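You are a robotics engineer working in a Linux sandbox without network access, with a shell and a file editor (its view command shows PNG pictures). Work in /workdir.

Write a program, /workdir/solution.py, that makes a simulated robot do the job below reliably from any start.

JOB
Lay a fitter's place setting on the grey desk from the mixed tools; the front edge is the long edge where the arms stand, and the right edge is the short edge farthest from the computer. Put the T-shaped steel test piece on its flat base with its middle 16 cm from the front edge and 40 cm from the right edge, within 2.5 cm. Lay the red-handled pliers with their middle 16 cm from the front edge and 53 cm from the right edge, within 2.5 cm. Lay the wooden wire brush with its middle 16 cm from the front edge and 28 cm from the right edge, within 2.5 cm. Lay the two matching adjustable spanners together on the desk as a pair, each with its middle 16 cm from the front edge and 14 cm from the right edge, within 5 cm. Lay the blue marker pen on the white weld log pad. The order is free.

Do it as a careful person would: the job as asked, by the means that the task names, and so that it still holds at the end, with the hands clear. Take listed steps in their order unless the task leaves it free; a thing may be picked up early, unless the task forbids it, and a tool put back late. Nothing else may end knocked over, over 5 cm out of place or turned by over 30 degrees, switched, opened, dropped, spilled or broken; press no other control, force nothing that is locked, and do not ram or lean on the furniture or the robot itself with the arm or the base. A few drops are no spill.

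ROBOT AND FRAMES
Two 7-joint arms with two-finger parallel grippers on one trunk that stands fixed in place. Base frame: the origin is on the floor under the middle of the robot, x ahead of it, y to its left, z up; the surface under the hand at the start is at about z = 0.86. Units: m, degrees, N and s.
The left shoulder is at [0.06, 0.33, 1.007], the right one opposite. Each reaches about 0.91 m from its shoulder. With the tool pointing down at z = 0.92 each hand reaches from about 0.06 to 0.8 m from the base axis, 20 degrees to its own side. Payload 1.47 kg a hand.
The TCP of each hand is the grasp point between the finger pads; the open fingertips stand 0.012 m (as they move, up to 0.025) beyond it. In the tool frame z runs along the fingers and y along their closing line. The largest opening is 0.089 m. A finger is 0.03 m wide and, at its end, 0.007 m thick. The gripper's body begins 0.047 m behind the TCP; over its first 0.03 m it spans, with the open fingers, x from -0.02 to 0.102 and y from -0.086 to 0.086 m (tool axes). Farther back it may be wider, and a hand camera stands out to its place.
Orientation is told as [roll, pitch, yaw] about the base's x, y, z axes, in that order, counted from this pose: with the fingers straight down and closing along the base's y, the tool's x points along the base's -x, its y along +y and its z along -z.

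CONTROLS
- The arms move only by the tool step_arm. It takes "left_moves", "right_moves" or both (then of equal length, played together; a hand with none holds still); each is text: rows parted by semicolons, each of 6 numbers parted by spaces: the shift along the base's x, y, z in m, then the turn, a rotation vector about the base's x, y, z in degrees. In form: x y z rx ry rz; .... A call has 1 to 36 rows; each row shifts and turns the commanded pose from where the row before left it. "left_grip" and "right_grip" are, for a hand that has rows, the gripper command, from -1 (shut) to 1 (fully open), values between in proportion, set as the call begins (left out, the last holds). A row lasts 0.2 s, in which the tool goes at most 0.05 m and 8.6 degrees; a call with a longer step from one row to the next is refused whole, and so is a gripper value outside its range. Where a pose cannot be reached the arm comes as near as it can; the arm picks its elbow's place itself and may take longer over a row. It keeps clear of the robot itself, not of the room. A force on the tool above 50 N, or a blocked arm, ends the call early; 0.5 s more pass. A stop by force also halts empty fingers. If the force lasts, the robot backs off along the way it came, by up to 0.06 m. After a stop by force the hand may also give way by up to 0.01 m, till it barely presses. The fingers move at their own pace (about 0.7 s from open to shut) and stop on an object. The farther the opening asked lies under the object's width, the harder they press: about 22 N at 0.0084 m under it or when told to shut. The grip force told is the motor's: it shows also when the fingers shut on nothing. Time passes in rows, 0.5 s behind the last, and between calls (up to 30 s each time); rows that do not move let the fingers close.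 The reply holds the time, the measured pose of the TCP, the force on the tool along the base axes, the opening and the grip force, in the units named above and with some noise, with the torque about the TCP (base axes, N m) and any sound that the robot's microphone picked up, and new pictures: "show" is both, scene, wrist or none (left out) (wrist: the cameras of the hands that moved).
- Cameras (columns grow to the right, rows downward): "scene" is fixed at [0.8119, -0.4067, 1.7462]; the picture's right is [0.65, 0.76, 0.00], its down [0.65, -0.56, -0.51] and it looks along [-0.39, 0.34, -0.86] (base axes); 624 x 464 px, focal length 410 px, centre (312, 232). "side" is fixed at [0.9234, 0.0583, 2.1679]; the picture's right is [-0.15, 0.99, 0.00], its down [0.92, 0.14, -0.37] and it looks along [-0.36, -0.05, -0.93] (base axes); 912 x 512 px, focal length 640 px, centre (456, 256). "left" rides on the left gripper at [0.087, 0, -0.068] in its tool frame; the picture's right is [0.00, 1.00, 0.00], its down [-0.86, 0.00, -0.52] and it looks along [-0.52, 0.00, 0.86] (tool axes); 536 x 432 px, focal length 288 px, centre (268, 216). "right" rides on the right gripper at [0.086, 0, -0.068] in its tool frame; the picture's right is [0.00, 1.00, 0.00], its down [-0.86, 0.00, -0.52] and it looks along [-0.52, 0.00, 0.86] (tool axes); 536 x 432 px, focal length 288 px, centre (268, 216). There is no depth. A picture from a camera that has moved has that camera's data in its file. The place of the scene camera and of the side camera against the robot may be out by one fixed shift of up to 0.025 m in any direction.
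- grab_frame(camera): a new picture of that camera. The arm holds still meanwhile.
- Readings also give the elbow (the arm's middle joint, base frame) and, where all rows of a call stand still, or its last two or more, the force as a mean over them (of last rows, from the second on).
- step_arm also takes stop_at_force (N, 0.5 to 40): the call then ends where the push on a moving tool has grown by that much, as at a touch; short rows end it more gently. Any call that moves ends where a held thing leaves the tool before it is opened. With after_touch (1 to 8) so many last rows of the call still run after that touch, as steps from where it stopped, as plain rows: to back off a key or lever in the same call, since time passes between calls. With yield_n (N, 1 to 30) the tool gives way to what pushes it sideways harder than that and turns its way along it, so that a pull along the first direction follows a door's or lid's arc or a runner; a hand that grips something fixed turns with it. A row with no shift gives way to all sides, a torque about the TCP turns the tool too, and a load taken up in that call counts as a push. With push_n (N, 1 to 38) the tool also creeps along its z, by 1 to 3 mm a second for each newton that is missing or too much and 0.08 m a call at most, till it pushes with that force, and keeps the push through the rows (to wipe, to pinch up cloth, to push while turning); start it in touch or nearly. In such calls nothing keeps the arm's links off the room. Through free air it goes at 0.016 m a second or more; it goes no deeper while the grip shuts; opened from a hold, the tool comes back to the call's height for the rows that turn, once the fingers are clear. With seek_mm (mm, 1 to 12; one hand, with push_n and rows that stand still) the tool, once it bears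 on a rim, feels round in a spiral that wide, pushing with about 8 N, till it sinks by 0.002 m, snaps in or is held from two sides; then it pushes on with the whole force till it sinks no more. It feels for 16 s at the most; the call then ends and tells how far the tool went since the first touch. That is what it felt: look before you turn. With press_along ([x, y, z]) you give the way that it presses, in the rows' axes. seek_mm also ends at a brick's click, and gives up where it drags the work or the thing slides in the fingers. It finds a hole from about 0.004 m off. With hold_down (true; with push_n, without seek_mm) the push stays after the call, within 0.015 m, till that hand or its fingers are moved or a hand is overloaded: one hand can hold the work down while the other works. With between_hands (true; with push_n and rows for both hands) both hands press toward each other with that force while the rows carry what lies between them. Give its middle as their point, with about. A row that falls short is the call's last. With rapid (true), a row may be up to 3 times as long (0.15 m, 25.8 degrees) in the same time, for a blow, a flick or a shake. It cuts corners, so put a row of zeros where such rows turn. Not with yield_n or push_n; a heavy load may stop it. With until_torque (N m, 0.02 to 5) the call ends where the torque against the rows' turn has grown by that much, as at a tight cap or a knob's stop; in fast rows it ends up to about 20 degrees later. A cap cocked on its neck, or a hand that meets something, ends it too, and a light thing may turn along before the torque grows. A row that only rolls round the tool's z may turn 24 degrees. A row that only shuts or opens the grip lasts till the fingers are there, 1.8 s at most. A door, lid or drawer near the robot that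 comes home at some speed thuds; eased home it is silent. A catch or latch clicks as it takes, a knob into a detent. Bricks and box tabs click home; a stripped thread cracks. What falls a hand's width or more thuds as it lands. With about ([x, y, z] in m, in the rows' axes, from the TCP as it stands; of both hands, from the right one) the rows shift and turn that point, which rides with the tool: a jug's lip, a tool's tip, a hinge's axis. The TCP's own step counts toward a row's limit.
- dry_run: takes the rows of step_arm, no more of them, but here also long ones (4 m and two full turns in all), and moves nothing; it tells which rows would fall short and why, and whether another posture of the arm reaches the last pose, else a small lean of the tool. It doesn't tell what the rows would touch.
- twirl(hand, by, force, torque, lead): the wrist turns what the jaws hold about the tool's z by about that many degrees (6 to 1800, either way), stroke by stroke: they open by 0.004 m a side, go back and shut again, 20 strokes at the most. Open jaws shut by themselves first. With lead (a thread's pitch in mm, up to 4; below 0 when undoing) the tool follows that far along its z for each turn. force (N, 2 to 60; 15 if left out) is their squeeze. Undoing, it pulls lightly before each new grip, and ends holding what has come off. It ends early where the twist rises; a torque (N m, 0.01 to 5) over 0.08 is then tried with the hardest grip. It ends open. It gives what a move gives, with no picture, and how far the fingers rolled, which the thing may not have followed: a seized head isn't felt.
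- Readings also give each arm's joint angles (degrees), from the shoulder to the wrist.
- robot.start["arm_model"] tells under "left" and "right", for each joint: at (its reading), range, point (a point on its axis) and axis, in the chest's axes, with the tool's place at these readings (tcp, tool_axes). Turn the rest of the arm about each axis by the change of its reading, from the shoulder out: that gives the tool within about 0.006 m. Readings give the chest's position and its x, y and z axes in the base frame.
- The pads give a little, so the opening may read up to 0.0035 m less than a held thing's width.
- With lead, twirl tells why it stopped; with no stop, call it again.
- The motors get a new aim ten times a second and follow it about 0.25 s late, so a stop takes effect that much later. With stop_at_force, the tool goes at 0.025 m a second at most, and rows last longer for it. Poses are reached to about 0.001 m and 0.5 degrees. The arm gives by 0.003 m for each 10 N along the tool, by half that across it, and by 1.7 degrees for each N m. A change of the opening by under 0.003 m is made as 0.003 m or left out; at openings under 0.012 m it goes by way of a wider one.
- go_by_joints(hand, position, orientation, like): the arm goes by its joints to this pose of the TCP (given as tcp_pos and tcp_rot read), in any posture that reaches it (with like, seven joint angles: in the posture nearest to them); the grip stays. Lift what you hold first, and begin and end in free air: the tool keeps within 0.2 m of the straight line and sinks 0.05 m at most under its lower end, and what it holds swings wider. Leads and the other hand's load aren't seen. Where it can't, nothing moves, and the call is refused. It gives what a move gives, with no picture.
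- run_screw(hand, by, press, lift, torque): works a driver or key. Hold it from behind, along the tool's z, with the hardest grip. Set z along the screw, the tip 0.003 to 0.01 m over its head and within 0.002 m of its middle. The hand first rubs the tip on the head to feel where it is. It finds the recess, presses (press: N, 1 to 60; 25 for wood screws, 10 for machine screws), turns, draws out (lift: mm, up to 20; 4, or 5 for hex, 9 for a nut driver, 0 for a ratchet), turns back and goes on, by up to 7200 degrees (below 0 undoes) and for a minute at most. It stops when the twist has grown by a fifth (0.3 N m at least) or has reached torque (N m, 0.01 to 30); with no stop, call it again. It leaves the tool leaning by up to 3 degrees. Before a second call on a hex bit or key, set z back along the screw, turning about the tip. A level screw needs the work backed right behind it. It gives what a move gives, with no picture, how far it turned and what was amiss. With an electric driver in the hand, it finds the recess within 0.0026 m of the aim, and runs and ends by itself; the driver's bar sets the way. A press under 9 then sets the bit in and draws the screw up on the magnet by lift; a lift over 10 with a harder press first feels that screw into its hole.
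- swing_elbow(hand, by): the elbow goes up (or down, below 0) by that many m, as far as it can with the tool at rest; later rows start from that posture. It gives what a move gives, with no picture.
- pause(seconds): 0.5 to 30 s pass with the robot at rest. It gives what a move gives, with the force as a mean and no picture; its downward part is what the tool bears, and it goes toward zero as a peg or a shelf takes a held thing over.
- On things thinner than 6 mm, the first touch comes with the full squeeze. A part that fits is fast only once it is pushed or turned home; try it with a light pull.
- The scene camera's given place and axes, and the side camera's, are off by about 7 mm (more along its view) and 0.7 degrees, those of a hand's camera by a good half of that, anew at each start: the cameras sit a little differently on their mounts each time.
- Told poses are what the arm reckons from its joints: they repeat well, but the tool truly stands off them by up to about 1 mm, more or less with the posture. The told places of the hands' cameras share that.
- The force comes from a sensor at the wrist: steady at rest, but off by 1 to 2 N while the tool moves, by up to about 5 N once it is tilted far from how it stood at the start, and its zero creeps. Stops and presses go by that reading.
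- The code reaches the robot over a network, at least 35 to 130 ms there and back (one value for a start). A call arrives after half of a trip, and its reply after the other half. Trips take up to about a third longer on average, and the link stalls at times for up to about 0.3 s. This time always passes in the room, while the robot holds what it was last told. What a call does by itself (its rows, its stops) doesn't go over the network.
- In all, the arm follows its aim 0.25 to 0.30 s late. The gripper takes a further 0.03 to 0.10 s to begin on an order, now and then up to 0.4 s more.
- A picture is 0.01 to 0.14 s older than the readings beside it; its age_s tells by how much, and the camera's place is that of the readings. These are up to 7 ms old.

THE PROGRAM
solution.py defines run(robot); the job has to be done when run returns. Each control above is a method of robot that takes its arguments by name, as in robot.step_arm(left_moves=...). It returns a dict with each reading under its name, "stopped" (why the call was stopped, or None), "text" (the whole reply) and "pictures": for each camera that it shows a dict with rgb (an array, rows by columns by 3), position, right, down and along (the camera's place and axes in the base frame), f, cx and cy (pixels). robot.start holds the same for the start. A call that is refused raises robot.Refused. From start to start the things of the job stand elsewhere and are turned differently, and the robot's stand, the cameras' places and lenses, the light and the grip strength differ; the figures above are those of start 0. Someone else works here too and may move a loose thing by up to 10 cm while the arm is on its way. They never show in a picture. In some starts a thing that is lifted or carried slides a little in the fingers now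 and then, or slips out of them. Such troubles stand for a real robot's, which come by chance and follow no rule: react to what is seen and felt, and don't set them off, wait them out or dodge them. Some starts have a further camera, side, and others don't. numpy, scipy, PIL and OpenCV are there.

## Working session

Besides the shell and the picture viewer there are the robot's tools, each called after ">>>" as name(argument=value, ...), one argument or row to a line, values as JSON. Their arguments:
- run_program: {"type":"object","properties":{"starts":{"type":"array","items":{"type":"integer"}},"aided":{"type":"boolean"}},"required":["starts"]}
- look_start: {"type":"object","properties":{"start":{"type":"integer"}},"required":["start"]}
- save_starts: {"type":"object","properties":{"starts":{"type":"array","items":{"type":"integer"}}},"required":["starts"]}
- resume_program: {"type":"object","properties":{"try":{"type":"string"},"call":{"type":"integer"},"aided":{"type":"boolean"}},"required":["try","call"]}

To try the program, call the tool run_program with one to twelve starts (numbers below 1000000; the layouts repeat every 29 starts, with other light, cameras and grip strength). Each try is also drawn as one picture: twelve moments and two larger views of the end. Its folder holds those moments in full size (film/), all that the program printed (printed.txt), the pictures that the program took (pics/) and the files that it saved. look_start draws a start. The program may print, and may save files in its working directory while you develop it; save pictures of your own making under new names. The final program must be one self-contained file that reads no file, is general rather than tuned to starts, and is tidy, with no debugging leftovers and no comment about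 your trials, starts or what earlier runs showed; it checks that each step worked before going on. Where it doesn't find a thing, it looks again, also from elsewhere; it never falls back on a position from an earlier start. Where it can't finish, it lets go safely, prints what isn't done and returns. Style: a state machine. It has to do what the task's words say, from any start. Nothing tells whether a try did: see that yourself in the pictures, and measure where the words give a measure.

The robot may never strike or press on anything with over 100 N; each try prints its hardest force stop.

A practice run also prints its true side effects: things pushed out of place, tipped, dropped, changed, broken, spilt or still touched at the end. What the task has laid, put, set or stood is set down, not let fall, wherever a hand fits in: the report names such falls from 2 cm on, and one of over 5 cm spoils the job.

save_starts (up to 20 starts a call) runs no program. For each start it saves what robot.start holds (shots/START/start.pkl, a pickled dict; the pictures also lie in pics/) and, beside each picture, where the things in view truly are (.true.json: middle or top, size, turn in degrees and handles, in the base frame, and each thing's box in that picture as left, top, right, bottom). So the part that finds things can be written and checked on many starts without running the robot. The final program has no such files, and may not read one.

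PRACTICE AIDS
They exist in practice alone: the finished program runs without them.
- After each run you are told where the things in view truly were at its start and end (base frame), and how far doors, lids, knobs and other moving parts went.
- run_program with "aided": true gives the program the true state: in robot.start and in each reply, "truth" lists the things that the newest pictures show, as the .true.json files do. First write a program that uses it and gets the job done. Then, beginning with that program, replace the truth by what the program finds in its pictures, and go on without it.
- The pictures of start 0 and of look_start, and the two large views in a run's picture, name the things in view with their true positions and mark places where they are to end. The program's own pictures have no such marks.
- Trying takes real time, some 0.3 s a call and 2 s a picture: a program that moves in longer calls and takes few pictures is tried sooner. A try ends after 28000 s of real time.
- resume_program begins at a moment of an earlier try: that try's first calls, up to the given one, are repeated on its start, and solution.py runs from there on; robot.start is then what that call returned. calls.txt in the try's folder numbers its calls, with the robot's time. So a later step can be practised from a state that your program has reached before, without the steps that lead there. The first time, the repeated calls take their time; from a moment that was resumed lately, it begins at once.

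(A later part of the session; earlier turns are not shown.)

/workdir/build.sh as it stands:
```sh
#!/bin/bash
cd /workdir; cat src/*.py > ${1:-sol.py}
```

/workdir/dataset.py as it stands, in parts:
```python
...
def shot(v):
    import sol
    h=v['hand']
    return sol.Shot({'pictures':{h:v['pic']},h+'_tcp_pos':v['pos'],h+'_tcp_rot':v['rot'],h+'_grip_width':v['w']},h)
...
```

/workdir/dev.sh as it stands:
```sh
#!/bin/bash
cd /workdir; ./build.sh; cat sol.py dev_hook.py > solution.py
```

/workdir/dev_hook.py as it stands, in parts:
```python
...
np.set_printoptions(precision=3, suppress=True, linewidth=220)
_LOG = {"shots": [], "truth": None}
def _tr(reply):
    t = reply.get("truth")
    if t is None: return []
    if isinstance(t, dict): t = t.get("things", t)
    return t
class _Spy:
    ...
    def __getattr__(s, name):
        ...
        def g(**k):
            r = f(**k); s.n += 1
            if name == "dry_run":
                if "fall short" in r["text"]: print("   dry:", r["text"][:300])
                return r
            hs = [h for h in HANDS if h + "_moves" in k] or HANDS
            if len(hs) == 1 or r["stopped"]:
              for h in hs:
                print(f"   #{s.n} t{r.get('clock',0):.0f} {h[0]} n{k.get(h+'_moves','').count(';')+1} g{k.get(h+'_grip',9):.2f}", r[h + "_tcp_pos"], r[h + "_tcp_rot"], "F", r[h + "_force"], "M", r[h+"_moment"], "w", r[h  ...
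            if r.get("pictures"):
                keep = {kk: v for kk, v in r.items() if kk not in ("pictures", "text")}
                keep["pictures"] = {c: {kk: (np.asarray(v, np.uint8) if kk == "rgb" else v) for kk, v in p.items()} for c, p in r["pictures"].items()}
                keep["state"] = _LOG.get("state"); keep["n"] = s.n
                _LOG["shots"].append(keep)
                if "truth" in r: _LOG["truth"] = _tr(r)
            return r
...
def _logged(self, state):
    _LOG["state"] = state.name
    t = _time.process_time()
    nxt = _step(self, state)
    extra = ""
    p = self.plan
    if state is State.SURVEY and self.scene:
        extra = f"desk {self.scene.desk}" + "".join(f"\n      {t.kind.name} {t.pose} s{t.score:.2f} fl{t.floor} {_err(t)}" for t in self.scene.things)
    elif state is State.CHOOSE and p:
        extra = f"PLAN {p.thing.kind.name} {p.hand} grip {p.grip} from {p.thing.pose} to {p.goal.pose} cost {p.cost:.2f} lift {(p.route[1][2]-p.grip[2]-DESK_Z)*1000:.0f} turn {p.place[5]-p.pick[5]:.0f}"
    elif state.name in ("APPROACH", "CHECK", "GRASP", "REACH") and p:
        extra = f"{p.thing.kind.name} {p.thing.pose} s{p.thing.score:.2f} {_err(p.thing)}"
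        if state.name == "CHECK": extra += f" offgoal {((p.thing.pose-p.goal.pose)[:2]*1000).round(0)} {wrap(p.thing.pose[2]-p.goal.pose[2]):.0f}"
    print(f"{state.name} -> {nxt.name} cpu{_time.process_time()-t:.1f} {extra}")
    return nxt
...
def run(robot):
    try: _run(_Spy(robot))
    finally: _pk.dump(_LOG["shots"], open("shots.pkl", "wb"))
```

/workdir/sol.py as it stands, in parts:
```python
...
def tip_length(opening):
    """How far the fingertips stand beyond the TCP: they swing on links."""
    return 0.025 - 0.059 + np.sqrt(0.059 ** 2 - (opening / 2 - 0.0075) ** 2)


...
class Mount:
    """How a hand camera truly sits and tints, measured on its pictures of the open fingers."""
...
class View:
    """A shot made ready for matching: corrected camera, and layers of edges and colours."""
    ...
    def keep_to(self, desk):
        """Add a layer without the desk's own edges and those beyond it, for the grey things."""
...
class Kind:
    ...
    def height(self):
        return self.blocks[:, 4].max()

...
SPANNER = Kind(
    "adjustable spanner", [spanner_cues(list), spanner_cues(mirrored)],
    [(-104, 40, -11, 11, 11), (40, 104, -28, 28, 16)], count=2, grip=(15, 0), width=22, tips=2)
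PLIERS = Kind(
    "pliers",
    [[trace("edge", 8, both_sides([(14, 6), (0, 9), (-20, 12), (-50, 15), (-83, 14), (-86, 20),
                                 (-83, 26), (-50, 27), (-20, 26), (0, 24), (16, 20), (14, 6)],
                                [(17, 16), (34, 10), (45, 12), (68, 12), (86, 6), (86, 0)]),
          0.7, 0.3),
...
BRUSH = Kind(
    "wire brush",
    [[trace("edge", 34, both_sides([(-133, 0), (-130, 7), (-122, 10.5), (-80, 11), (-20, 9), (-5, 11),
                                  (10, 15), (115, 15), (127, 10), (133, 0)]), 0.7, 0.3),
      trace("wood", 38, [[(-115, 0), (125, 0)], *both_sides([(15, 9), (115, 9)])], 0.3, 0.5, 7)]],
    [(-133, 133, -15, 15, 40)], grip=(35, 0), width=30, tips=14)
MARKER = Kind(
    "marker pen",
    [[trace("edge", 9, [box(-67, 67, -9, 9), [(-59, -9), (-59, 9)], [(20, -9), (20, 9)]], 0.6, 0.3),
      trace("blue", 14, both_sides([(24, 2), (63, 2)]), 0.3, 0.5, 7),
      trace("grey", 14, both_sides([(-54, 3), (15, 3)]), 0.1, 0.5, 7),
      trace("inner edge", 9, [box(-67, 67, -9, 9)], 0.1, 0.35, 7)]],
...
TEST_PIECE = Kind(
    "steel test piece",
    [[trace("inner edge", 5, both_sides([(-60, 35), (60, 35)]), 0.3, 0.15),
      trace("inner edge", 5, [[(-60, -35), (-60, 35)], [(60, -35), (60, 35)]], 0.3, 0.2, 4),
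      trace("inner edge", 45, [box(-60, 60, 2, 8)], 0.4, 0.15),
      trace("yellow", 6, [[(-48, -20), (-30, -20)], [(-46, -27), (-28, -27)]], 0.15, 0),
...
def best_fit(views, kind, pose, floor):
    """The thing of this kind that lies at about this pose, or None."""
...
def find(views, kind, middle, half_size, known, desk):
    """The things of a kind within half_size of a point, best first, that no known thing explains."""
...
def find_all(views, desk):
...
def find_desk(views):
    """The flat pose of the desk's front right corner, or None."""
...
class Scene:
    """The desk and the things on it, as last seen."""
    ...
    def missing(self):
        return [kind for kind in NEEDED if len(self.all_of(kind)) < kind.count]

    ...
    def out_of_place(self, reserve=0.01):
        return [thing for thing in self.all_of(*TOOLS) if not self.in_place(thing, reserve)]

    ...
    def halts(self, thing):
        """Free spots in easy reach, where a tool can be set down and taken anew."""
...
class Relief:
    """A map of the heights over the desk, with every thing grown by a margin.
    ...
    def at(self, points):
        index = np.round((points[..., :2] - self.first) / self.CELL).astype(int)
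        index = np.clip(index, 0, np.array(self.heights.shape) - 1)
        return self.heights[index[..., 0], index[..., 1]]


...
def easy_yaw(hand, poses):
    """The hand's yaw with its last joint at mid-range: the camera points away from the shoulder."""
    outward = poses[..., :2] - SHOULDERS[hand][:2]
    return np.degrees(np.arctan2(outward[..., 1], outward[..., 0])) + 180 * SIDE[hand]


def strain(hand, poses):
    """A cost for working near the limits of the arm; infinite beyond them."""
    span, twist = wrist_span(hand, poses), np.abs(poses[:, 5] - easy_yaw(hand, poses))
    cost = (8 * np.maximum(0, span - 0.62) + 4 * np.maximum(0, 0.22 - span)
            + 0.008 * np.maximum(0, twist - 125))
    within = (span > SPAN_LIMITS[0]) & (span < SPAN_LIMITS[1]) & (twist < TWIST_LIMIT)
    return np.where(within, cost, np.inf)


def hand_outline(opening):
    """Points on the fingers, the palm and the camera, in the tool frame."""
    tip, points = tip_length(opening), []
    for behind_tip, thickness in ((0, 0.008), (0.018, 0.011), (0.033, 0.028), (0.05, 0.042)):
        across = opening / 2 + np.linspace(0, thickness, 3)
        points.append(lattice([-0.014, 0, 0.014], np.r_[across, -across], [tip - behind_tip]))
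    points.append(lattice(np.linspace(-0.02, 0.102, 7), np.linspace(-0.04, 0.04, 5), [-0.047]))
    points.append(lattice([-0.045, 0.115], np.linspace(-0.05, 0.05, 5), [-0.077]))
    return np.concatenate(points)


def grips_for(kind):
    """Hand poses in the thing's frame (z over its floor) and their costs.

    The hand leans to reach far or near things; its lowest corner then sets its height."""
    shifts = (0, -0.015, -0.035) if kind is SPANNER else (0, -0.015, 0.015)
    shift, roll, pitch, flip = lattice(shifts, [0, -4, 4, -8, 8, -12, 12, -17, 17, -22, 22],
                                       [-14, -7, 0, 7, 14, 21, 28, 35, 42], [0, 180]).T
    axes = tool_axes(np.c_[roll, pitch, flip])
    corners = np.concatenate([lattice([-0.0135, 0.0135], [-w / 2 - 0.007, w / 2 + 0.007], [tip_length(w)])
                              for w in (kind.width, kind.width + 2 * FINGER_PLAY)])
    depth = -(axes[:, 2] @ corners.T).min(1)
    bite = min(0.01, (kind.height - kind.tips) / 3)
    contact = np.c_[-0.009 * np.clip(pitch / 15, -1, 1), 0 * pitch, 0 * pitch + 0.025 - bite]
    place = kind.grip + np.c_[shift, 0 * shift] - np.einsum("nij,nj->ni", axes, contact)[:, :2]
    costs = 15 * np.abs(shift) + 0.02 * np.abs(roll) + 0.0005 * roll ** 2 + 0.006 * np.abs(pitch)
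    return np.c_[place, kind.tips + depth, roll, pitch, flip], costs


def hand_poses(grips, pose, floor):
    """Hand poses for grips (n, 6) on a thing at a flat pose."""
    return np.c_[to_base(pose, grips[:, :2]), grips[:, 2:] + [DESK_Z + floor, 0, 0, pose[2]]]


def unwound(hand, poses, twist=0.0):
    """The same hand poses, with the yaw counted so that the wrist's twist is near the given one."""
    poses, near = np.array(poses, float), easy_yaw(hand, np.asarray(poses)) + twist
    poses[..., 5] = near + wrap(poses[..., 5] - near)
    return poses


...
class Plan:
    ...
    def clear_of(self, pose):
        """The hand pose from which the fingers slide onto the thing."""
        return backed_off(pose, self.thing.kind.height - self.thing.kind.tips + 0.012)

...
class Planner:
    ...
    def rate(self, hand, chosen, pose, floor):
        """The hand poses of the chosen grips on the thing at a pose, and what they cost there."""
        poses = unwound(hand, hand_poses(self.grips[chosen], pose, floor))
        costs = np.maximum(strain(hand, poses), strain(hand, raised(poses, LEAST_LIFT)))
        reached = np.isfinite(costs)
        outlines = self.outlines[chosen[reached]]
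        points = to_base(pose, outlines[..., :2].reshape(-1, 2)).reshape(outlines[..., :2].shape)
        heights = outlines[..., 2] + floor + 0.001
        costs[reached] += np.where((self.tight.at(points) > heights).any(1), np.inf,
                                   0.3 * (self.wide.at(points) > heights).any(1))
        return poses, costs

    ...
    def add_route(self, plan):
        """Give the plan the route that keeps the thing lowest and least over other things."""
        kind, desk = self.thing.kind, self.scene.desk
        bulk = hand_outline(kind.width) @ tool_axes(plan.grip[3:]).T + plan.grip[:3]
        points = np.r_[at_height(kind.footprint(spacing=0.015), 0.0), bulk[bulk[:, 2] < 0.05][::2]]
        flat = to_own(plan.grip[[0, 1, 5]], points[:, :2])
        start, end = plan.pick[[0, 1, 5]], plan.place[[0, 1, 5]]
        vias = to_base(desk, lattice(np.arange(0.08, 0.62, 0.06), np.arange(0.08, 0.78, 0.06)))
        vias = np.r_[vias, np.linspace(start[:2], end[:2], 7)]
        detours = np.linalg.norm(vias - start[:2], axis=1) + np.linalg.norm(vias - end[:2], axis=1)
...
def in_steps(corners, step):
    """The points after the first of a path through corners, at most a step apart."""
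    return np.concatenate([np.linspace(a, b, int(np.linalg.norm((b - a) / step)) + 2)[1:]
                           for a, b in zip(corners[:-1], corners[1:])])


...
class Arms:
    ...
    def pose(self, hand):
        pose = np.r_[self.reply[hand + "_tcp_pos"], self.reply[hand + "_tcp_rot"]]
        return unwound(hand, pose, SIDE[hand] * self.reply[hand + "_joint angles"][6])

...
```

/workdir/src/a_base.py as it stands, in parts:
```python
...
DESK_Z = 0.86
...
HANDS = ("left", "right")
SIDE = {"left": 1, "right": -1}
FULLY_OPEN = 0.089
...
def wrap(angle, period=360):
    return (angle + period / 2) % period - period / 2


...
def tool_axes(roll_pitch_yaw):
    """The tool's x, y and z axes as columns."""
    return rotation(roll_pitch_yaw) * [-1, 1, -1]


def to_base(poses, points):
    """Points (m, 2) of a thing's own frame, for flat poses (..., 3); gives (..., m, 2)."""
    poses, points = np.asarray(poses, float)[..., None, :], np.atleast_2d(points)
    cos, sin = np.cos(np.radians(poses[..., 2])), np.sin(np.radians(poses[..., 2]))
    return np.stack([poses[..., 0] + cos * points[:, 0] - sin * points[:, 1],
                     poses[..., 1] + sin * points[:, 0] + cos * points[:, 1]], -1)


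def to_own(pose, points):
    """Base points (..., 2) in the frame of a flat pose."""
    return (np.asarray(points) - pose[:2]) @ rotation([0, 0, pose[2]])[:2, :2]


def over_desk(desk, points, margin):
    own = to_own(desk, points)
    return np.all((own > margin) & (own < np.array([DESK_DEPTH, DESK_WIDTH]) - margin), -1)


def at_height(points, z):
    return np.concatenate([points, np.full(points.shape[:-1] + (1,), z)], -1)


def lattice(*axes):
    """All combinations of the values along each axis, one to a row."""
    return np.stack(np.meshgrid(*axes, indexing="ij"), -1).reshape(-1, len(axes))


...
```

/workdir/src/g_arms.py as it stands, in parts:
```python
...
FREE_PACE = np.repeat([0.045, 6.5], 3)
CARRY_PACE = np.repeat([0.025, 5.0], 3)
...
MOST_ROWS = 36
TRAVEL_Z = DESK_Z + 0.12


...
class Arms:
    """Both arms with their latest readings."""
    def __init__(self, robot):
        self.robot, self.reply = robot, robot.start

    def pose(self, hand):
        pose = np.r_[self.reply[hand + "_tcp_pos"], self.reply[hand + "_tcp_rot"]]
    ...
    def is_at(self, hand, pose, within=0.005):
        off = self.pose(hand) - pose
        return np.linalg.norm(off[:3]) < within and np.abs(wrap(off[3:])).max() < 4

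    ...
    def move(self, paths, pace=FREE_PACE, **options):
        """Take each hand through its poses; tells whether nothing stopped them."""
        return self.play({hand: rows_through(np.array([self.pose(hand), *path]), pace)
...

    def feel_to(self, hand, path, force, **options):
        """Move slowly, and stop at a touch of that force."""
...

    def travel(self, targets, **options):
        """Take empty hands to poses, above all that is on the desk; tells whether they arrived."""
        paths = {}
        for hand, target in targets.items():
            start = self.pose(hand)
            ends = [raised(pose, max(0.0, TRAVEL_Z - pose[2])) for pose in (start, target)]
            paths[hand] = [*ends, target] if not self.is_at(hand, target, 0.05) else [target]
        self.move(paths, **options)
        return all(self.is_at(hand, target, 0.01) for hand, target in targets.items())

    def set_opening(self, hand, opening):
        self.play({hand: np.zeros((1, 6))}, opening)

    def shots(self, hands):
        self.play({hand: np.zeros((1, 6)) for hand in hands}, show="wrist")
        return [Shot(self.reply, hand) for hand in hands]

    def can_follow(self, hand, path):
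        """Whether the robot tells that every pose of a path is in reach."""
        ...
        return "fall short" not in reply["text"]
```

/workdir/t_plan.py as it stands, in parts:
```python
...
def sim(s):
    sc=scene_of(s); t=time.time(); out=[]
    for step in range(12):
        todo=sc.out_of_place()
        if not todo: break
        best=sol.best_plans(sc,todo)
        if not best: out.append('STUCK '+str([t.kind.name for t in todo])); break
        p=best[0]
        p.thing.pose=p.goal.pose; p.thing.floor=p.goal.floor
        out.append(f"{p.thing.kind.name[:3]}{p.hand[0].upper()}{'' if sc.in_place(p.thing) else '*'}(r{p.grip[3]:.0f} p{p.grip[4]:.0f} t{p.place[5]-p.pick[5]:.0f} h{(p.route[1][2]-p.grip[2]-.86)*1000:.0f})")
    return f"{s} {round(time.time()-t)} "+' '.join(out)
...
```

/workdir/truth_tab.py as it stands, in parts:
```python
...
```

View /workdir/v/a.png

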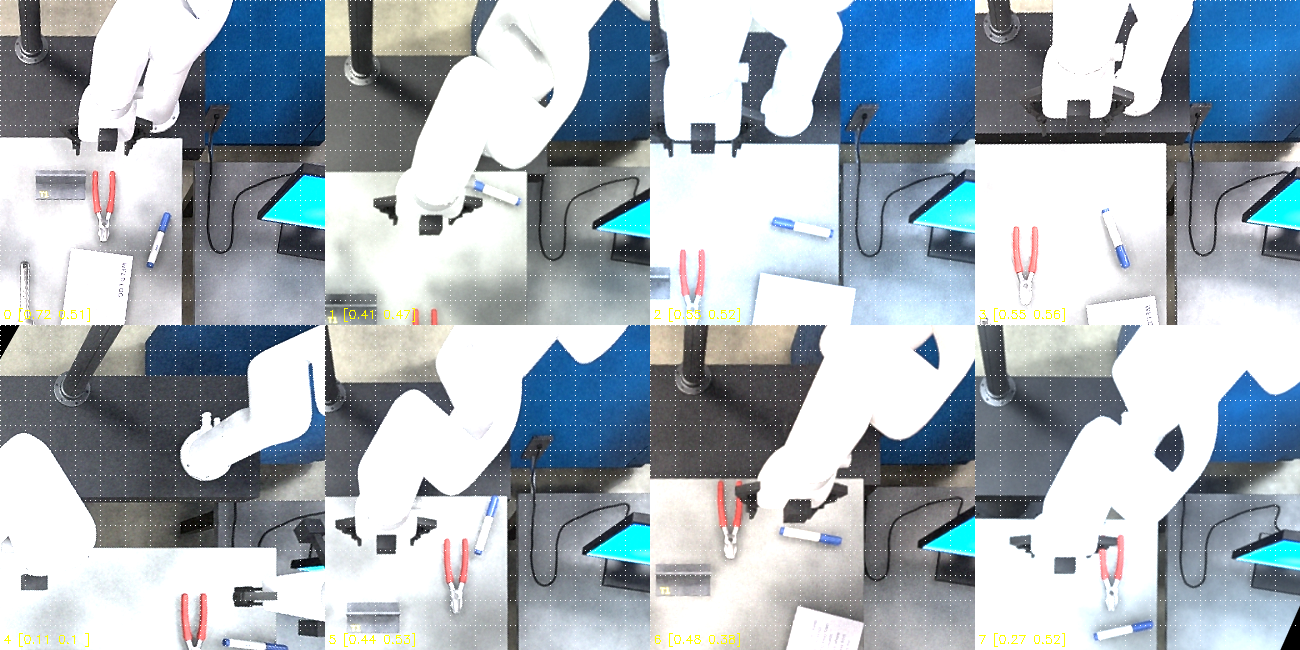

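```bash
cd /workdir && cat > src/f_plan.py <<'E'


# ---------------------------------------------------------------------------------------------
# What the arms can reach

SHOULDERS = {hand: np.array([0.06, 0.33 * SIDE[hand], 1.007]) for hand in HANDS}
UPPER_ARM, FOREARM = 0.298, 0.351
WRIST_BEHIND_TCP, WRIST_ASIDE = 0.247, 0.076
SPAN_LIMITS = (0.15, 0.643)
TWIST_LIMIT = 168
# A cabinet stands behind the left arm: that elbow may go this far behind the desk's front edge.
ELBOW_ROOM = 0.33


def shoulder_to_wrist(hand, poses):
    along = tool_axes(poses[:, 3:])[..., 2]
    reach = poses[:, :3] - WRIST_BEHIND_TCP * along - SHOULDERS[hand]
    aside = reach - along * (reach * along).sum(-1, keepdims=True)
    return reach - WRIST_ASIDE * aside / np.linalg.norm(aside, axis=-1, keepdims=True)


def elbow_x(hand, wrists):
    """How far ahead the raised elbow stands, allowing for its swing outward."""
    span = np.linalg.norm(wrists, axis=-1)
    bend = np.clip((UPPER_ARM ** 2 + span ** 2 - FOREARM ** 2) / (2 * UPPER_ARM * span), -1, 1)
    outward = UPPER_ARM * np.cos(np.arcsin(wrists[:, 2] / span) + np.arccos(bend))
    bearing = np.arctan2(SIDE[hand] * wrists[:, 1], wrists[:, 0])
    return SHOULDERS[hand][0] + outward * np.cos(bearing) - 0.12 * np.maximum(0, np.sin(bearing))


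def easy_yaw(hand, poses):
    """The hand's yaw with its last joint at mid-range: the camera points away from the shoulder."""
    outward = poses[..., :2] - SHOULDERS[hand][:2]
    return np.degrees(np.arctan2(outward[..., 1], outward[..., 0])) + 180 * SIDE[hand]


def unwound(hand, poses, twist=0.0):
    """The same hand poses, with the yaw counted so that the wrist's twist is near the given one."""
    poses, near = poses.copy(), easy_yaw(hand, poses) + twist
    poses[..., 5] = near + wrap(poses[..., 5] - near)
    return poses


def has_room(hand, poses, front_edge, spare=0.0):
    wrists = shoulder_to_wrist(hand, poses)
    span = np.linalg.norm(wrists, axis=-1)
    free = (hand == "right") | (elbow_x(hand, wrists) > front_edge - ELBOW_ROOM)
    return free & (span > SPAN_LIMITS[0]) & (span < SPAN_LIMITS[1] - spare)


def strain(hand, poses, front_edge):
    """A cost for working near the limits of the arm; infinite beyond them."""
    span = np.linalg.norm(shoulder_to_wrist(hand, poses), axis=-1)
    twist = np.abs(poses[:, 5] - easy_yaw(hand, poses))
    cost = (8 * np.maximum(0, span - 0.62) + 4 * np.maximum(0, 0.22 - span)
            + 0.008 * np.maximum(0, twist - 125))
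    return np.where(has_room(hand, poses, front_edge) & (twist < TWIST_LIMIT), cost, np.inf)


def eased(hand, pose, front_edge):
    """The hand pose, shifted from or toward the shoulder as far as the arm needs to have room."""
    outward = np.r_[pose[:2] - SHOULDERS[hand][:2], np.zeros(4)]
    shifts = sorted(np.arange(-40, 41) * 0.005, key=abs)
    trials = pose + np.outer(shifts, outward / np.linalg.norm(outward))
    return trials[np.argmax(has_room(hand, trials, front_edge, spare=0.012))]


def backed_off(pose, distance):
    """The hand pose drawn back along the fingers."""
    return pose - distance * np.r_[tool_axes(pose[3:])[:, 2], 0, 0, 0]


def raised(poses, height):
    return poses + np.array([0, 0, height, 0, 0, 0])


def in_steps(corners, step):
    """The points after the first of a path through corners, at most a step apart."""
    return np.concatenate([np.linspace(a, b, int(np.linalg.norm((b - a) / step)) + 2)[1:]
                           for a, b in zip(corners[:-1], corners[1:])])


# ---------------------------------------------------------------------------------------------
# Planning a move: the hand, its grip on the thing, the goal and the route

FINGER_PLAY = 0.009
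HOVER = 0.09
LEAST_LIFT, SAFE_LIFT = 0.028, 0.045
# Flat things go first, so that nothing has to be lifted high over the tall ones.
TURN = {SPANNER: 0.0, PLIERS: 0.3, MARKER: 0.5, BRUSH: 0.9, TEST_PIECE: 0.9}


def hand_outline(opening):
    """Points on the fingers, the palm and the camera, in the tool frame."""
    tip, points = tip_length(opening), []
    for behind_tip, thickness in ((0, 0.008), (0.018, 0.011), (0.033, 0.028), (0.05, 0.042)):
        across = opening / 2 + np.linspace(0, thickness, 3)
        points.append(lattice([-0.014, 0, 0.014], np.r_[across, -across], [tip - behind_tip]))
    points.append(lattice(np.linspace(-0.02, 0.102, 7), np.linspace(-0.04, 0.04, 5), [-0.047]))
    points.append(lattice([-0.045, 0.115], np.linspace(-0.05, 0.05, 5), [-0.077]))
    return np.concatenate(points)


def grips_for(kind):
    """Hand poses in the thing's frame (z over its floor) and their costs.

    The hand leans to reach far or near things; its lowest corner then sets its height."""
    shifts = (0, -0.015, -0.035) if kind is SPANNER else (0, -0.015, 0.015)
    shift, roll, pitch, flip = lattice(shifts, [0, -4, 4, -8, 8, -12, 12, -17, 17, -22, 22],
                                       np.arange(-21, 43, 7), [0, 180]).T
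    axes = tool_axes(np.c_[roll, pitch, flip])
    corners = np.concatenate([lattice([-0.0135, 0.0135], [-half - 0.007, half + 0.007],
                                      [tip_length(2 * half)])
                              for half in (kind.width / 2, kind.width / 2 + FINGER_PLAY)])
    depth = -(axes[:, 2] @ corners.T).min(1)
    bite = min(0.01, (kind.height - kind.tips) / 3)
    contact = np.c_[-0.009 * np.clip(pitch / 15, -1, 1), 0 * pitch, 0 * pitch + 0.025 - bite]
    place = kind.grip + np.c_[shift, 0 * shift] - np.einsum("nij,nj->ni", axes, contact)[:, :2]
    costs = 15 * np.abs(shift) + 0.02 * np.abs(roll) + 0.0005 * roll ** 2 + 0.006 * np.abs(pitch)
    return np.c_[place, kind.tips + depth, roll, pitch, flip], costs


def hand_poses(grips, pose, floor):
    """Hand poses for grips (n, 6) on a thing at a flat pose."""
    return np.c_[to_base(pose, grips[:, :2]), grips[:, 2:] + [DESK_Z + floor, 0, 0, pose[2]]]


@dataclass
class Plan:
    """pick and place are hand poses; route holds those in between, with the thing lifted."""
    thing: Thing
    hand: str
    grip: np.ndarray
    goal: Goal
    pick: np.ndarray
    place: np.ndarray
    cost: float
    route: list = field(default_factory=list)

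    @property
    def opening(self):
        return self.thing.kind.width + 2 * FINGER_PLAY

    def clear_of(self, pose):
        """The hand pose from which the fingers slide onto the thing."""
        return backed_off(pose, self.thing.kind.height - self.thing.kind.tips + 0.012)

    def aim(self):
        """Aim at the thing where it was last seen."""
        pick = hand_poses(self.grip[None], self.thing.pose, self.thing.floor)[0]
        pick[5] = self.pick[5] + wrap(pick[5] - self.pick[5])
        self.pick, self.route[0] = pick, np.r_[pick[:2], self.route[0][2], pick[3:]]


class Planner:
    """Plans the move of one thing among the others, shunning grips like those of failed plans."""

    def __init__(self, scene, thing, failed):
        self.scene, self.thing = scene, thing
        self.failed = [plan for plan in failed if plan.thing.kind is thing.kind]
        others = [other for other in scene.things if other is not thing]
        self.tight, self.wide = (Relief(others, scene.desk, margin) for margin in (0.002, 0.01))
        self.grips, self.costs = grips_for(thing.kind)
        axes = tool_axes(self.grips[:, 3:]).transpose(0, 2, 1)
        outline = hand_outline(thing.kind.width + 2 * FINGER_PLAY)
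        self.outlines = self.grips[:, None, :3] + outline @ axes

    def strain(self, hand, poses):
        return strain(hand, poses, self.scene.desk[0])

    def rate(self, hand, chosen, pose, floor):
        """The hand poses of the chosen grips on the thing at a pose, and what they cost there."""
        poses = unwound(hand, hand_poses(self.grips[chosen], pose, floor))
        costs = np.maximum(self.strain(hand, poses), self.strain(hand, raised(poses, LEAST_LIFT)))
        reached = np.isfinite(costs)
        outlines = self.outlines[chosen[reached]]
        points = to_base(pose, outlines[..., :2].reshape(-1, 2)).reshape(outlines[..., :2].shape)
        heights = outlines[..., 2] + floor + 0.001
        costs[reached] += np.where((self.tight.at(points) > heights).any(1), np.inf,
                                   0.3 * (self.wide.at(points) > heights).any(1))
        return poses, costs

    def options(self, goals):
        """The best grips of either hand for each goal that is free, the cheapest first."""
        thing, plans = self.thing, []
        footprint = thing.kind.footprint(spacing=0.006)
        goals = [goal for goal in goals
                 if self.tight.at(to_base(goal.pose, footprint)).max() <= goal.floor]
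        for hand in HANDS:
            picks, costs = self.rate(hand, np.arange(len(self.grips)), thing.pose, thing.floor)
            costs += self.costs
            for plan in self.failed:
                apart = np.linalg.norm((picks - plan.pick) / np.repeat([0.03, 15], 3), axis=1)
                costs += (plan.hand == hand) * 0.6 * np.exp(-apart ** 2)
            chosen = np.argsort(costs)[:min(150, np.isfinite(costs).sum())]
            for goal in goals if len(chosen) else []:
                places, totals = self.rate(hand, chosen, goal.pose, goal.floor)
                turns = np.abs(places[:, 5] - picks[chosen, 5])
                totals += costs[chosen] + goal.cost + 0.001 * turns
                for flip in (0, 180):
                    among = np.where(self.grips[chosen, 5] == flip, totals, np.inf)
                    best = np.argmin(among)
                    if np.isfinite(among[best]):
                        plans.append(Plan(thing, hand, self.grips[chosen[best]], goal,
                                          picks[chosen[best]], places[best], totals[best]))
        return sorted(plans, key=lambda plan: plan.cost)

    def add_route(self, plan):
        """Give the plan the route that keeps the thing lowest and least over other things."""
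        thing, desk = self.thing, self.scene.desk
        bulk = hand_outline(thing.kind.width) @ tool_axes(plan.grip[3:]).T + plan.grip[:3]
        points = np.r_[at_height(thing.kind.footprint(spacing=0.015), 0.0),
                       bulk[bulk[:, 2] < 0.05][::2]]
        flat = to_own(plan.grip[[0, 1, 5]], points[:, :2])
        start, end = plan.pick[[0, 1, 5]], plan.place[[0, 1, 5]]
        vias = to_base(desk, lattice(np.arange(0.08, 0.62, 0.06), np.arange(0.08, 0.78, 0.06)))
        vias = np.r_[vias, np.linspace(start[:2], end[:2], 7)]
        lengths = np.linalg.norm(vias - start[:2], axis=1) + np.linalg.norm(vias - end[:2], axis=1)
        middle, best = (start[2] + end[2]) / 2, np.inf
        for via, length in zip(vias[np.argsort(lengths)], np.sort(lengths)):
            if length >= best:
                break
            for yaws in ((middle, middle), (start[2],) * 2, (end[2],) * 2, (start[2], end[2])):
                corners = np.array([start, [*via, yaws[0]], [*via, yaws[1]], end])
                path = in_steps(corners, np.array([0.025, 0.025, 10]))
                under = self.wide.at(to_base(path, flat))
                lift = max(LEAST_LIFT + thing.floor, (under - points[:, 2]).max() + 0.018)
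                over = (under > points[:, 2] + max(thing.floor, plan.goal.floor)).any(1).sum()
                off_desk = (~over_desk(desk, path[:, :2], 0.03)).sum()
                cost = (length + 12 * (lift - LEAST_LIFT) + 2 * (lift > SAFE_LIFT)
                        + 0.02 * (over + off_desk) + 0.05 * (yaws[0] != yaws[1]))
                if cost < best and lift < 0.2:
                    poses = np.tile(raised(plan.grip, DESK_Z + lift), (len(path) + 4, 1))
                    poses[:, [0, 1, 5]] = np.r_[corners, path]
                    if np.isfinite(self.strain(plan.hand, poses)).all():
                        best, plan.route = cost, list(poses[:4])
        plan.cost += 0.5 * best
        return plan


def best_plan(scene, things, failed):
    """The best plan to move one of the things to its place or to a halt on the way, or None."""
    plans = []
    for thing in things:
        planner = Planner(scene, thing, failed)
        own = [planner.add_route(plan) for plan in planner.options(scene.goals(thing))[:4]]
        if min((plan.cost for plan in own), default=np.inf) > 1.3:
            own += [planner.add_route(plan) for plan in planner.options(scene.halts(thing))[:4]]
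        plans += [plan for plan in own if plan.route]
    return min(plans, key=lambda plan: plan.cost + TURN[plan.thing.kind], default=None)
E
sed -i 's/best=sol.best_plans(sc,todo)/p=sol.best_plan(sc,todo,[])/; s/if not best:/if not p:/; /p=best\[0\]/d; s/Pool(4)/Pool(2)/' t_plan.py; ./build.sh; OMP_NUM_THREADS=1 python3 t_plan.py $(seq 0 28) | sed 's/r0 //g; s/p0 //g; s/t-\?0 //g; s/ \?h2[89]//g; s/ \?h3[04]//g; s/()//g'
```

```text
0 3 adjR adjR marL(t11) steR(t-90) pliL wirR
1 2 pliL adjR(p7 t-11) adjL(p21 t-10) marL(r-8 t-61) steR(t-90) wirR(p7)
2 3 marL(t3) pliL(r8 p7) adjR(r-8 t90) steL(t90) wirR adjR(r-4 p-21 t-188)
3 4 pliL adjR(p21 t-12) marL(t-13) wirR adjR(r4 p21) steL(r4 t-90)
4 3 pliL adjR(p28 t29) adjL(p28 t-13) marL(p7 t90) steL(t90) wirR(p35)
5 3 adjR(p7 t7) adjR(r-4 t15) marL(p-14 t-29) pliL steR(t-90) wirR(p21)
6 3 adjR(t18) pliL marL(t86) adjR(p21 t-34) steR(t-90) wirR
7 2 adjR(t-12) pliL marL(p14 t16) adjR(p-21 t-179) steL(t-90) wirR(p21)
8 5 adjL(p35 t7) marL(p14 t-12) steR(t-90) pliL wirR adjR(t-158)
9 4 wirR adjR(p21 t11) adjR(r17 t-101) marL(r-4 t-122) steR(t-90) pliL
10 6 steR(t-90) pliL wirR adjR adjR(t164) marL(p-21 t99)
11 5 adjR(p14 t1) pliL marL(t-78) wirR steL(t-90) adjR(p-7 t-180)
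12 2 adjR(p7 t18) pliL adjR(r4 p21 t-78) marL(t-33) steL(t-90) wirR
13 3 adjR marL(t43) adjR(p-14 t-179) steR(t-90) pliL wirR
14 3 adjR(p7 t29) pliL adjL(t-180) marL(t72) steR(t-90) wirR
15 4 adjR(p7 t30) adjL(p28 t37) marL(p35 t1) steL(t-90) pliL wirR
16 6 marL(p14 t-56) wirR adjR(t4) adjR(r4 p-21 t-180) steL(t-90) pliL
17 4 adjR(r4 t-13) pliL steL(t-90) wirR marL(p35 t-90) adjR*(p14 t102) adjR(t60)
18 3 adjR(p14 t14) pliL marL(t85) adjR(p28 t179) steL(t-90) wirR(p14)
19 8 pliL marL(t31) steR(t90) wirR adjR(t-1) adjR(r4 p-21 t-172)
20 2 pliL adjL(p35 t5) adjR(p35 t-27) marL(p21 t-24) steL(t-90) wirR(p28)
21 6 marL(t36) wirR adjR(p14 t19) steR(t-90) pliL adjR*(p28 t43) adjR(t120)
22 2 adjR(p14) pliL adjL(p35 t9) marL(p-7 t-16) steL(t-90) wirR
23 3 adjR(p21 t-14) adjL(p35 t-12) marL(t89) steR(t-90) pliL wirR
24 3 adjR(t57) adjL(r-8 t-84) marL(p-14 t51) pliL steL(t-90) wirR(p21)
25 4 adjR(p14 t-48) marL(p-7 t61) steR(t-90) pliL wirR adjR(p14 t-208)
26 10 pliL marL(t-57) steL(t90) wirR adjR(p7) adjR(r22 p-21 t-151)
27 2 adjR(t13) pliL adjR(p-21 t-174) marL(p21 t-37) steR(t-90) wirR(p14)
28 3 adjR(t8) adjL(t-103) pliL marL(r-4 p-7 t-30) steR(t-90) wirR
```

```bash
cd /workdir && python3 - <<'E'
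p='src/g_arms.py'; s=open(p).read()
s=s.replace('''        self.robot, self.reply = robot, robot.start
''','''        self.robot, self.reply = robot, robot.start
        self.front_edge = 0.3
''')
old=s[s.index("    def travel("):s.index("    def set_opening(")]
new='''    def travel(self, targets, **options):
        """Take empty hands to poses, above all that is on the desk; tells whether they arrived."""
        paths = {}
        for hand, target in targets.items():
            start = self.pose(hand)
            ends = [raised(pose, max(0.0, TRAVEL_Z - pose[2])) for pose in (start, target)]
            way = in_steps(np.array([start, *ends]), 0.9 * FREE_PACE)
            paths[hand] = [eased(hand, pose, self.front_edge) for pose in way] + [target]
        self.move(paths, **options)
        return all(self.is_at(hand, target, 0.01) for hand, target in targets.items())

    def hover_over(self, hand, pose):
        """The hand pose from which the camera sees the whole of a thing that lies at the hand."""
        return eased(hand, backed_off(pose, HOVER), self.front_edge)

'''
s=s.replace(old,new)
s=s.replace("TRAVEL_Z = DESK_Z + 0.12\n","TRAVEL_Z = DESK_Z + 0.115\nHOVER = 0.09\n")
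open(p,'w').write(s)
p='src/f_plan.py'; s=open(p).read()
s=s.replace("HOVER = 0.09\n","")
open(p,'w').write(s)
E
cat > src/h_machine.py <<'E'


# ---------------------------------------------------------------------------------------------
# The state machine

# Poses of the left hand to look from; the right hand takes their mirror images.
LOOKOUTS = [(0.50, 0.22, 1.16, 0, 12, 180), (0.66, 0.20, 1.14, 0, 34, 180),
            (0.42, 0.27, 1.15, 0, 0, 180)]
CLOSER_LOOKOUTS = [(0.40, 0.24, 1.05, 0, -5, 160), (0.52, 0.16, 1.05, 0, 14, 165),
                   (0.66, 0.16, 1.04, 0, 28, 175), (0.68, 0.32, 1.04, 0, 28, 180),
                   (0.50, 0.34, 1.06, 0, 10, 180)]
PARKED = {"left": np.array([0.46, 0.56, 1.12, 0, 0, 200]),
          "right": np.array([0.18, -0.60, 1.16, 0, 0, -230])}
SEARCH_RANGE = 0.13
MOST_TRIES = 7
MOST_SURVEYS = 12


def for_hand(hand, pose):
    side = SIDE[hand]
    return np.array(pose, float) * [1, side, 1, side, 1, side]


def differ(kind, pose, other):
    """Whether two flat poses of a thing lie too far apart for one plan to serve both."""
    return (np.linalg.norm(pose[:2] - other[:2]) > 0.012
            or abs(wrap(pose[2] - other[2], kind.period)) > 7)


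class State(Enum):
    SURVEY = auto()
    CHOOSE = auto()
    APPROACH = auto()
    REACH = auto()
    GRASP = auto()
    CARRY = auto()
    CARRY_BACK = auto()
    SET_DOWN = auto()
    LET_GO = auto()
    CHECK = auto()
    FINISH = auto()
    END = auto()


class Job:
    """Each state is a method that does one step, checks it and names the next state."""

    def __init__(self, robot):
        self.arms = Arms(robot)
        self.mounts = {}
        self.scene = None
        self.plan = None
        self.failed = []
        self.tries = Counter()
        self.surveys = 0
        self.just_surveyed = False
        self.left_at = None

    def run(self):
        state = State.SURVEY
        while state is not State.END:
            state = self.step(state)

    def step(self, state):
        return getattr(self, state.name.lower())()

    def fail(self, state):
        """Note that the plan did not work, so that another grip is chosen next."""
        self.failed.append(self.plan)
        return state

    # Looking

    def tour(self, lookouts):
        """Pictures of both hand cameras from each lookout."""
        shots = []
        for lookout in lookouts:
            self.arms.travel({hand: for_hand(hand, lookout) for hand in HANDS}, opening=FULLY_OPEN)
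            shots += self.arms.shots(HANDS)
        return shots

    def look(self):
        """A view from the working hand."""
        hand = self.plan.hand
        view = View(self.arms.shots([hand])[0], self.mounts[hand])
        view.keep_to(self.scene.desk)
        return view

    def find_again(self, thing, view, near):
        """Look for a thing around a place and note where it is; tells whether it was found."""
        others = [other for other in self.scene.things if other is not thing]
        found = find([view], thing.kind, near[:2], SEARCH_RANGE, others, self.scene.desk)
        if found:
            thing.pose, thing.floor, thing.score = found[0].pose, found[0].floor, found[0].score
        return bool(found)

    # States

    def survey(self):
        """Find the desk and all that is on it; look closer if something is missing."""
        self.surveys += 1
        views = []
        for lookouts in (LOOKOUTS, CLOSER_LOOKOUTS):
            shots = self.tour(lookouts)
            for hand in set(HANDS) - set(self.mounts):
                self.mounts[hand] = Mount([shot for shot in shots if shot.hand == hand])
            views += [View(shot, self.mounts[shot.hand]) for shot in shots]
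            desk = self.scene.desk if self.scene else find_desk(views)
            if desk is not None:
                for view in views:
                    view.keep_to(desk)
                self.scene, self.arms.front_edge = Scene(desk, find_all(views, desk)), desk[0]
                if not self.scene.missing():
                    break
        self.just_surveyed = True
        return State.CHOOSE if self.scene else State.FINISH

    def choose(self):
        """Plan the next move, or see that none is left."""
        things = [thing for thing in self.scene.out_of_place()
                  if self.tries[thing.kind] < MOST_TRIES * thing.kind.count]
        self.plan = best_plan(self.scene, things, self.failed)
        if self.plan:
            return State.APPROACH
        if self.just_surveyed or self.surveys >= MOST_SURVEYS:
            return State.FINISH
        return State.SURVEY

    def approach(self):
        """Go over the thing, the other hand out of the way, and see that it still lies there."""
        plan, thing, arms = self.plan, self.plan.thing, self.arms
        self.just_surveyed = False
        self.tries[thing.kind] += 1
        for hand in HANDS:
            if hand != plan.hand and not arms.is_at(hand, PARKED[hand], 0.02):
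                arms.travel({hand: PARKED[hand]})
        if not arms.travel({plan.hand: arms.hover_over(plan.hand, plan.pick)}, opening=FULLY_OPEN):
            return self.fail(State.CHOOSE)
        before = thing.pose
        if not self.find_again(thing, self.look(), before):
            return State.SURVEY
        if differ(thing.kind, before, thing.pose):
            return State.CHOOSE
        plan.aim()
        if not arms.can_follow(plan.hand, [plan.pick, *plan.route, plan.place]):
            return self.fail(State.CHOOSE)
        return State.REACH

    def reach(self):
        """Slide the fingers down beside the thing, and see that it lies between them."""
        plan, thing, arms = self.plan, self.plan.thing, self.arms
        arms.feel_to(plan.hand, [plan.clear_of(plan.pick), plan.pick], 4, opening=plan.opening)
        if not arms.is_at(plan.hand, plan.pick):
            return self.fail(State.LET_GO)
        seen = best_fit([self.look()], thing.kind, thing.pose, thing.floor)
        print("   close look", seen and (seen.pose - thing.pose, seen.score))
        return State.GRASP

    def grasp(self):
        """Close the fingers and see from their opening that they hold the thing."""
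        hand, width = self.plan.hand, self.plan.thing.kind.width
        self.arms.set_opening(hand, 0.0)
        if self.holds() and abs(self.arms.opening(hand) - width) < 0.008:
            return State.CARRY
        return self.fail(State.LET_GO)

    def holds(self):
        return self.arms.opening(self.plan.hand) > 0.0025

    def carry(self):
        """Take the thing along the route, low over the desk."""
        plan, arms = self.plan, self.arms
        arms.move({plan.hand: plan.route}, CARRY_PACE)
        if not self.holds():
            return State.LET_GO
        return State.SET_DOWN if arms.is_at(plan.hand, plan.route[-1], 0.01) else State.CARRY_BACK

    def carry_back(self):
        """The way is barred: take the thing back to where it lay."""
        plan = self.plan
        way = in_steps(np.array(plan.route[::-1]), CARRY_PACE)
        nearest = np.argmin(np.linalg.norm((way - self.arms.pose(plan.hand)) / CARRY_PACE, axis=1))
        self.arms.move({plan.hand: way[nearest:]}, 1.5 * CARRY_PACE)
        pose = self.arms.pose(plan.hand)
        plan.place = raised(pose, plan.pick[2] - pose[2])
        return self.fail(State.SET_DOWN)

    def set_down(self):
        """Lower the thing until what is under it bears it."""
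        plan, arms = self.plan, self.arms
        for force in (8, 12):
            arms.feel_to(plan.hand, [raised(plan.place, -0.002)], force)
            if arms.pose(plan.hand)[2] < plan.place[2] + 0.004:
                break
        return State.LET_GO

    def let_go(self):
        """Open the fingers and draw back."""
        plan, arms = self.plan, self.arms
        arms.set_opening(plan.hand, plan.opening)
        self.left_at = arms.pose(plan.hand)
        path = [plan.clear_of(self.left_at), arms.hover_over(plan.hand, self.left_at)]
        arms.move({plan.hand: path}, CARRY_PACE)
        arms.set_opening(plan.hand, FULLY_OPEN)
        return State.CHECK

    def check(self):
        """See where the thing has come to lie."""
        found = self.find_again(self.plan.thing, self.look(), self.left_at)
        return State.CHOOSE if found else State.SURVEY

    def finish(self):
        """Take the hands clear and tell what is not done."""
        self.arms.travel({hand: for_hand(hand, LOOKOUTS[-1]) for hand in HANDS})
        if not self.scene:
            print("Not done: the desk was not found.")
            return State.END
        for kind in self.scene.missing():
            print(f"Not done: the {kind.name} was not found.")
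        for thing in self.scene.out_of_place(reserve=0.0):
            print(f"Not done: the {thing.kind.name} is not at its place.")
        return State.END


def run(robot):
    Job(robot).run()
E
python3 - <<'E'
p='/workdir/dev_hook.py'; s=open(p).read()
# log to a file, keep stdout short
s=s.replace('_LOG = {"shots": [], "truth": None}','''_LOG = {"shots": [], "truth": None}
import builtins as _b
_F = []
def print(*a):
    t = " ".join(map(str, a)); _F.append(t)
    if t.startswith("Not done"): _b.print(t)''')
s=s.replace('''    finally: _pk.dump(_LOG["shots"], open("shots.pkl", "wb"))''','''    finally:
        _pk.dump(_LOG["shots"], open("shots.pkl", "wb")); open("log.txt", "w").write("\\n".join(_F))''')
s=s.replace('''"J7", r[h + "_joint angles"][6],''','''"J7", r[h + "_joint angles"][6], "E", r[h + "_elbow"][0],''')
s=s.replace('''keep["state"] = _LOG.get("state");''','''keep["state"] = _LOG.get("state"); keep["thing"] = _LOG.get("thing");''')
s=s.replace('''    t = _time.process_time()
''','''    t = _time.process_time()
    _LOG["thing"] = self.plan and (self.plan.thing.kind.name, self.plan.thing.pose.copy(), self.plan.thing.floor, self.scene.desk)
''')
open(p,'w').write(s)
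E
cat > brief.py <<'E'
import sys,re,glob
NORMAL={'SURVEY -> CHOOSE','CHOOSE -> APPROACH','APPROACH -> REACH','REACH -> GRASP','GRASP -> CARRY','CARRY -> SET_DOWN','SET_DOWN -> LET_GO','LET_GO -> CHECK','CHECK -> CHOOSE','CHOOSE -> SURVEY','CHOOSE -> FINISH','FINISH -> END','CARRY -> CARRY'}
for d in sorted(glob.glob(f'runs/{sys.argv[1]}_start*'),key=lambda d:int(d.split('start')[1])):
    if len(sys.argv)>2 and d.split('start')[1] not in sys.argv[2:]: continue
    L=open(d+'/log.txt').read().split('\n'); print('==',d); plan=''; minE=9; front=None; seq=[]
    for i,l in enumerate(L):
        m=re.match(r'(\w+ -> \w+)',l)
        if 'desk [' in l: front=float(l.split('desk [')[1].split()[0])
        if 'PLAN' in l:
            plan=l.split('PLAN ')[1]; seq.append(plan[:3]+('L' if ' left ' in plan else 'R'))
        e=re.match(r'   #\d+ t\d+ l .* E (\S+)',l)
        if e: minE=min(minE,float(e.group(1)))
        if m and m.group(1) not in NORMAL: print('  !',re.sub(r' +',' ',l)[:150],'|',re.sub(r' +',' ',plan)[:60])
        elif l.startswith('   #') and re.search(r'stopped',l): print('  s',re.sub(r' +',' ',re.sub(r'M \[.*?\]|J7 \S+','',l))[:230])
        elif l.startswith('   dry') or l.startswith('Not done') or l.startswith('   !'): print('  ',l[:200])
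        elif m and m.group(1)=='CHECK -> CHOOSE':
            o=[float(v) for v in re.search(r'offgoal \[(.*?)\]',l).group(1).split()]; a=float(l.split()[-1])
            if max(map(abs,o))>9 or abs(a)>5: print('  c',re.sub(r' +',' ',l)[22:])
        if 'err [' in l:
            o=[float(v) for v in re.search(r'err \[(.*?)\]',l).group(1).split()]
            if (max(map(abs,o[:2]))>8 or abs(o[2])>4) and not l.startswith(('GRASP','REACH')): print('  e',re.sub(r' +',' ',l)[:130])
    print('  ',' '.join(seq),'| elbow room %.3f'%(minE-(front-.37)))
E
./dev.sh; python3 -c "import sol"
```

```text
(no output)
```

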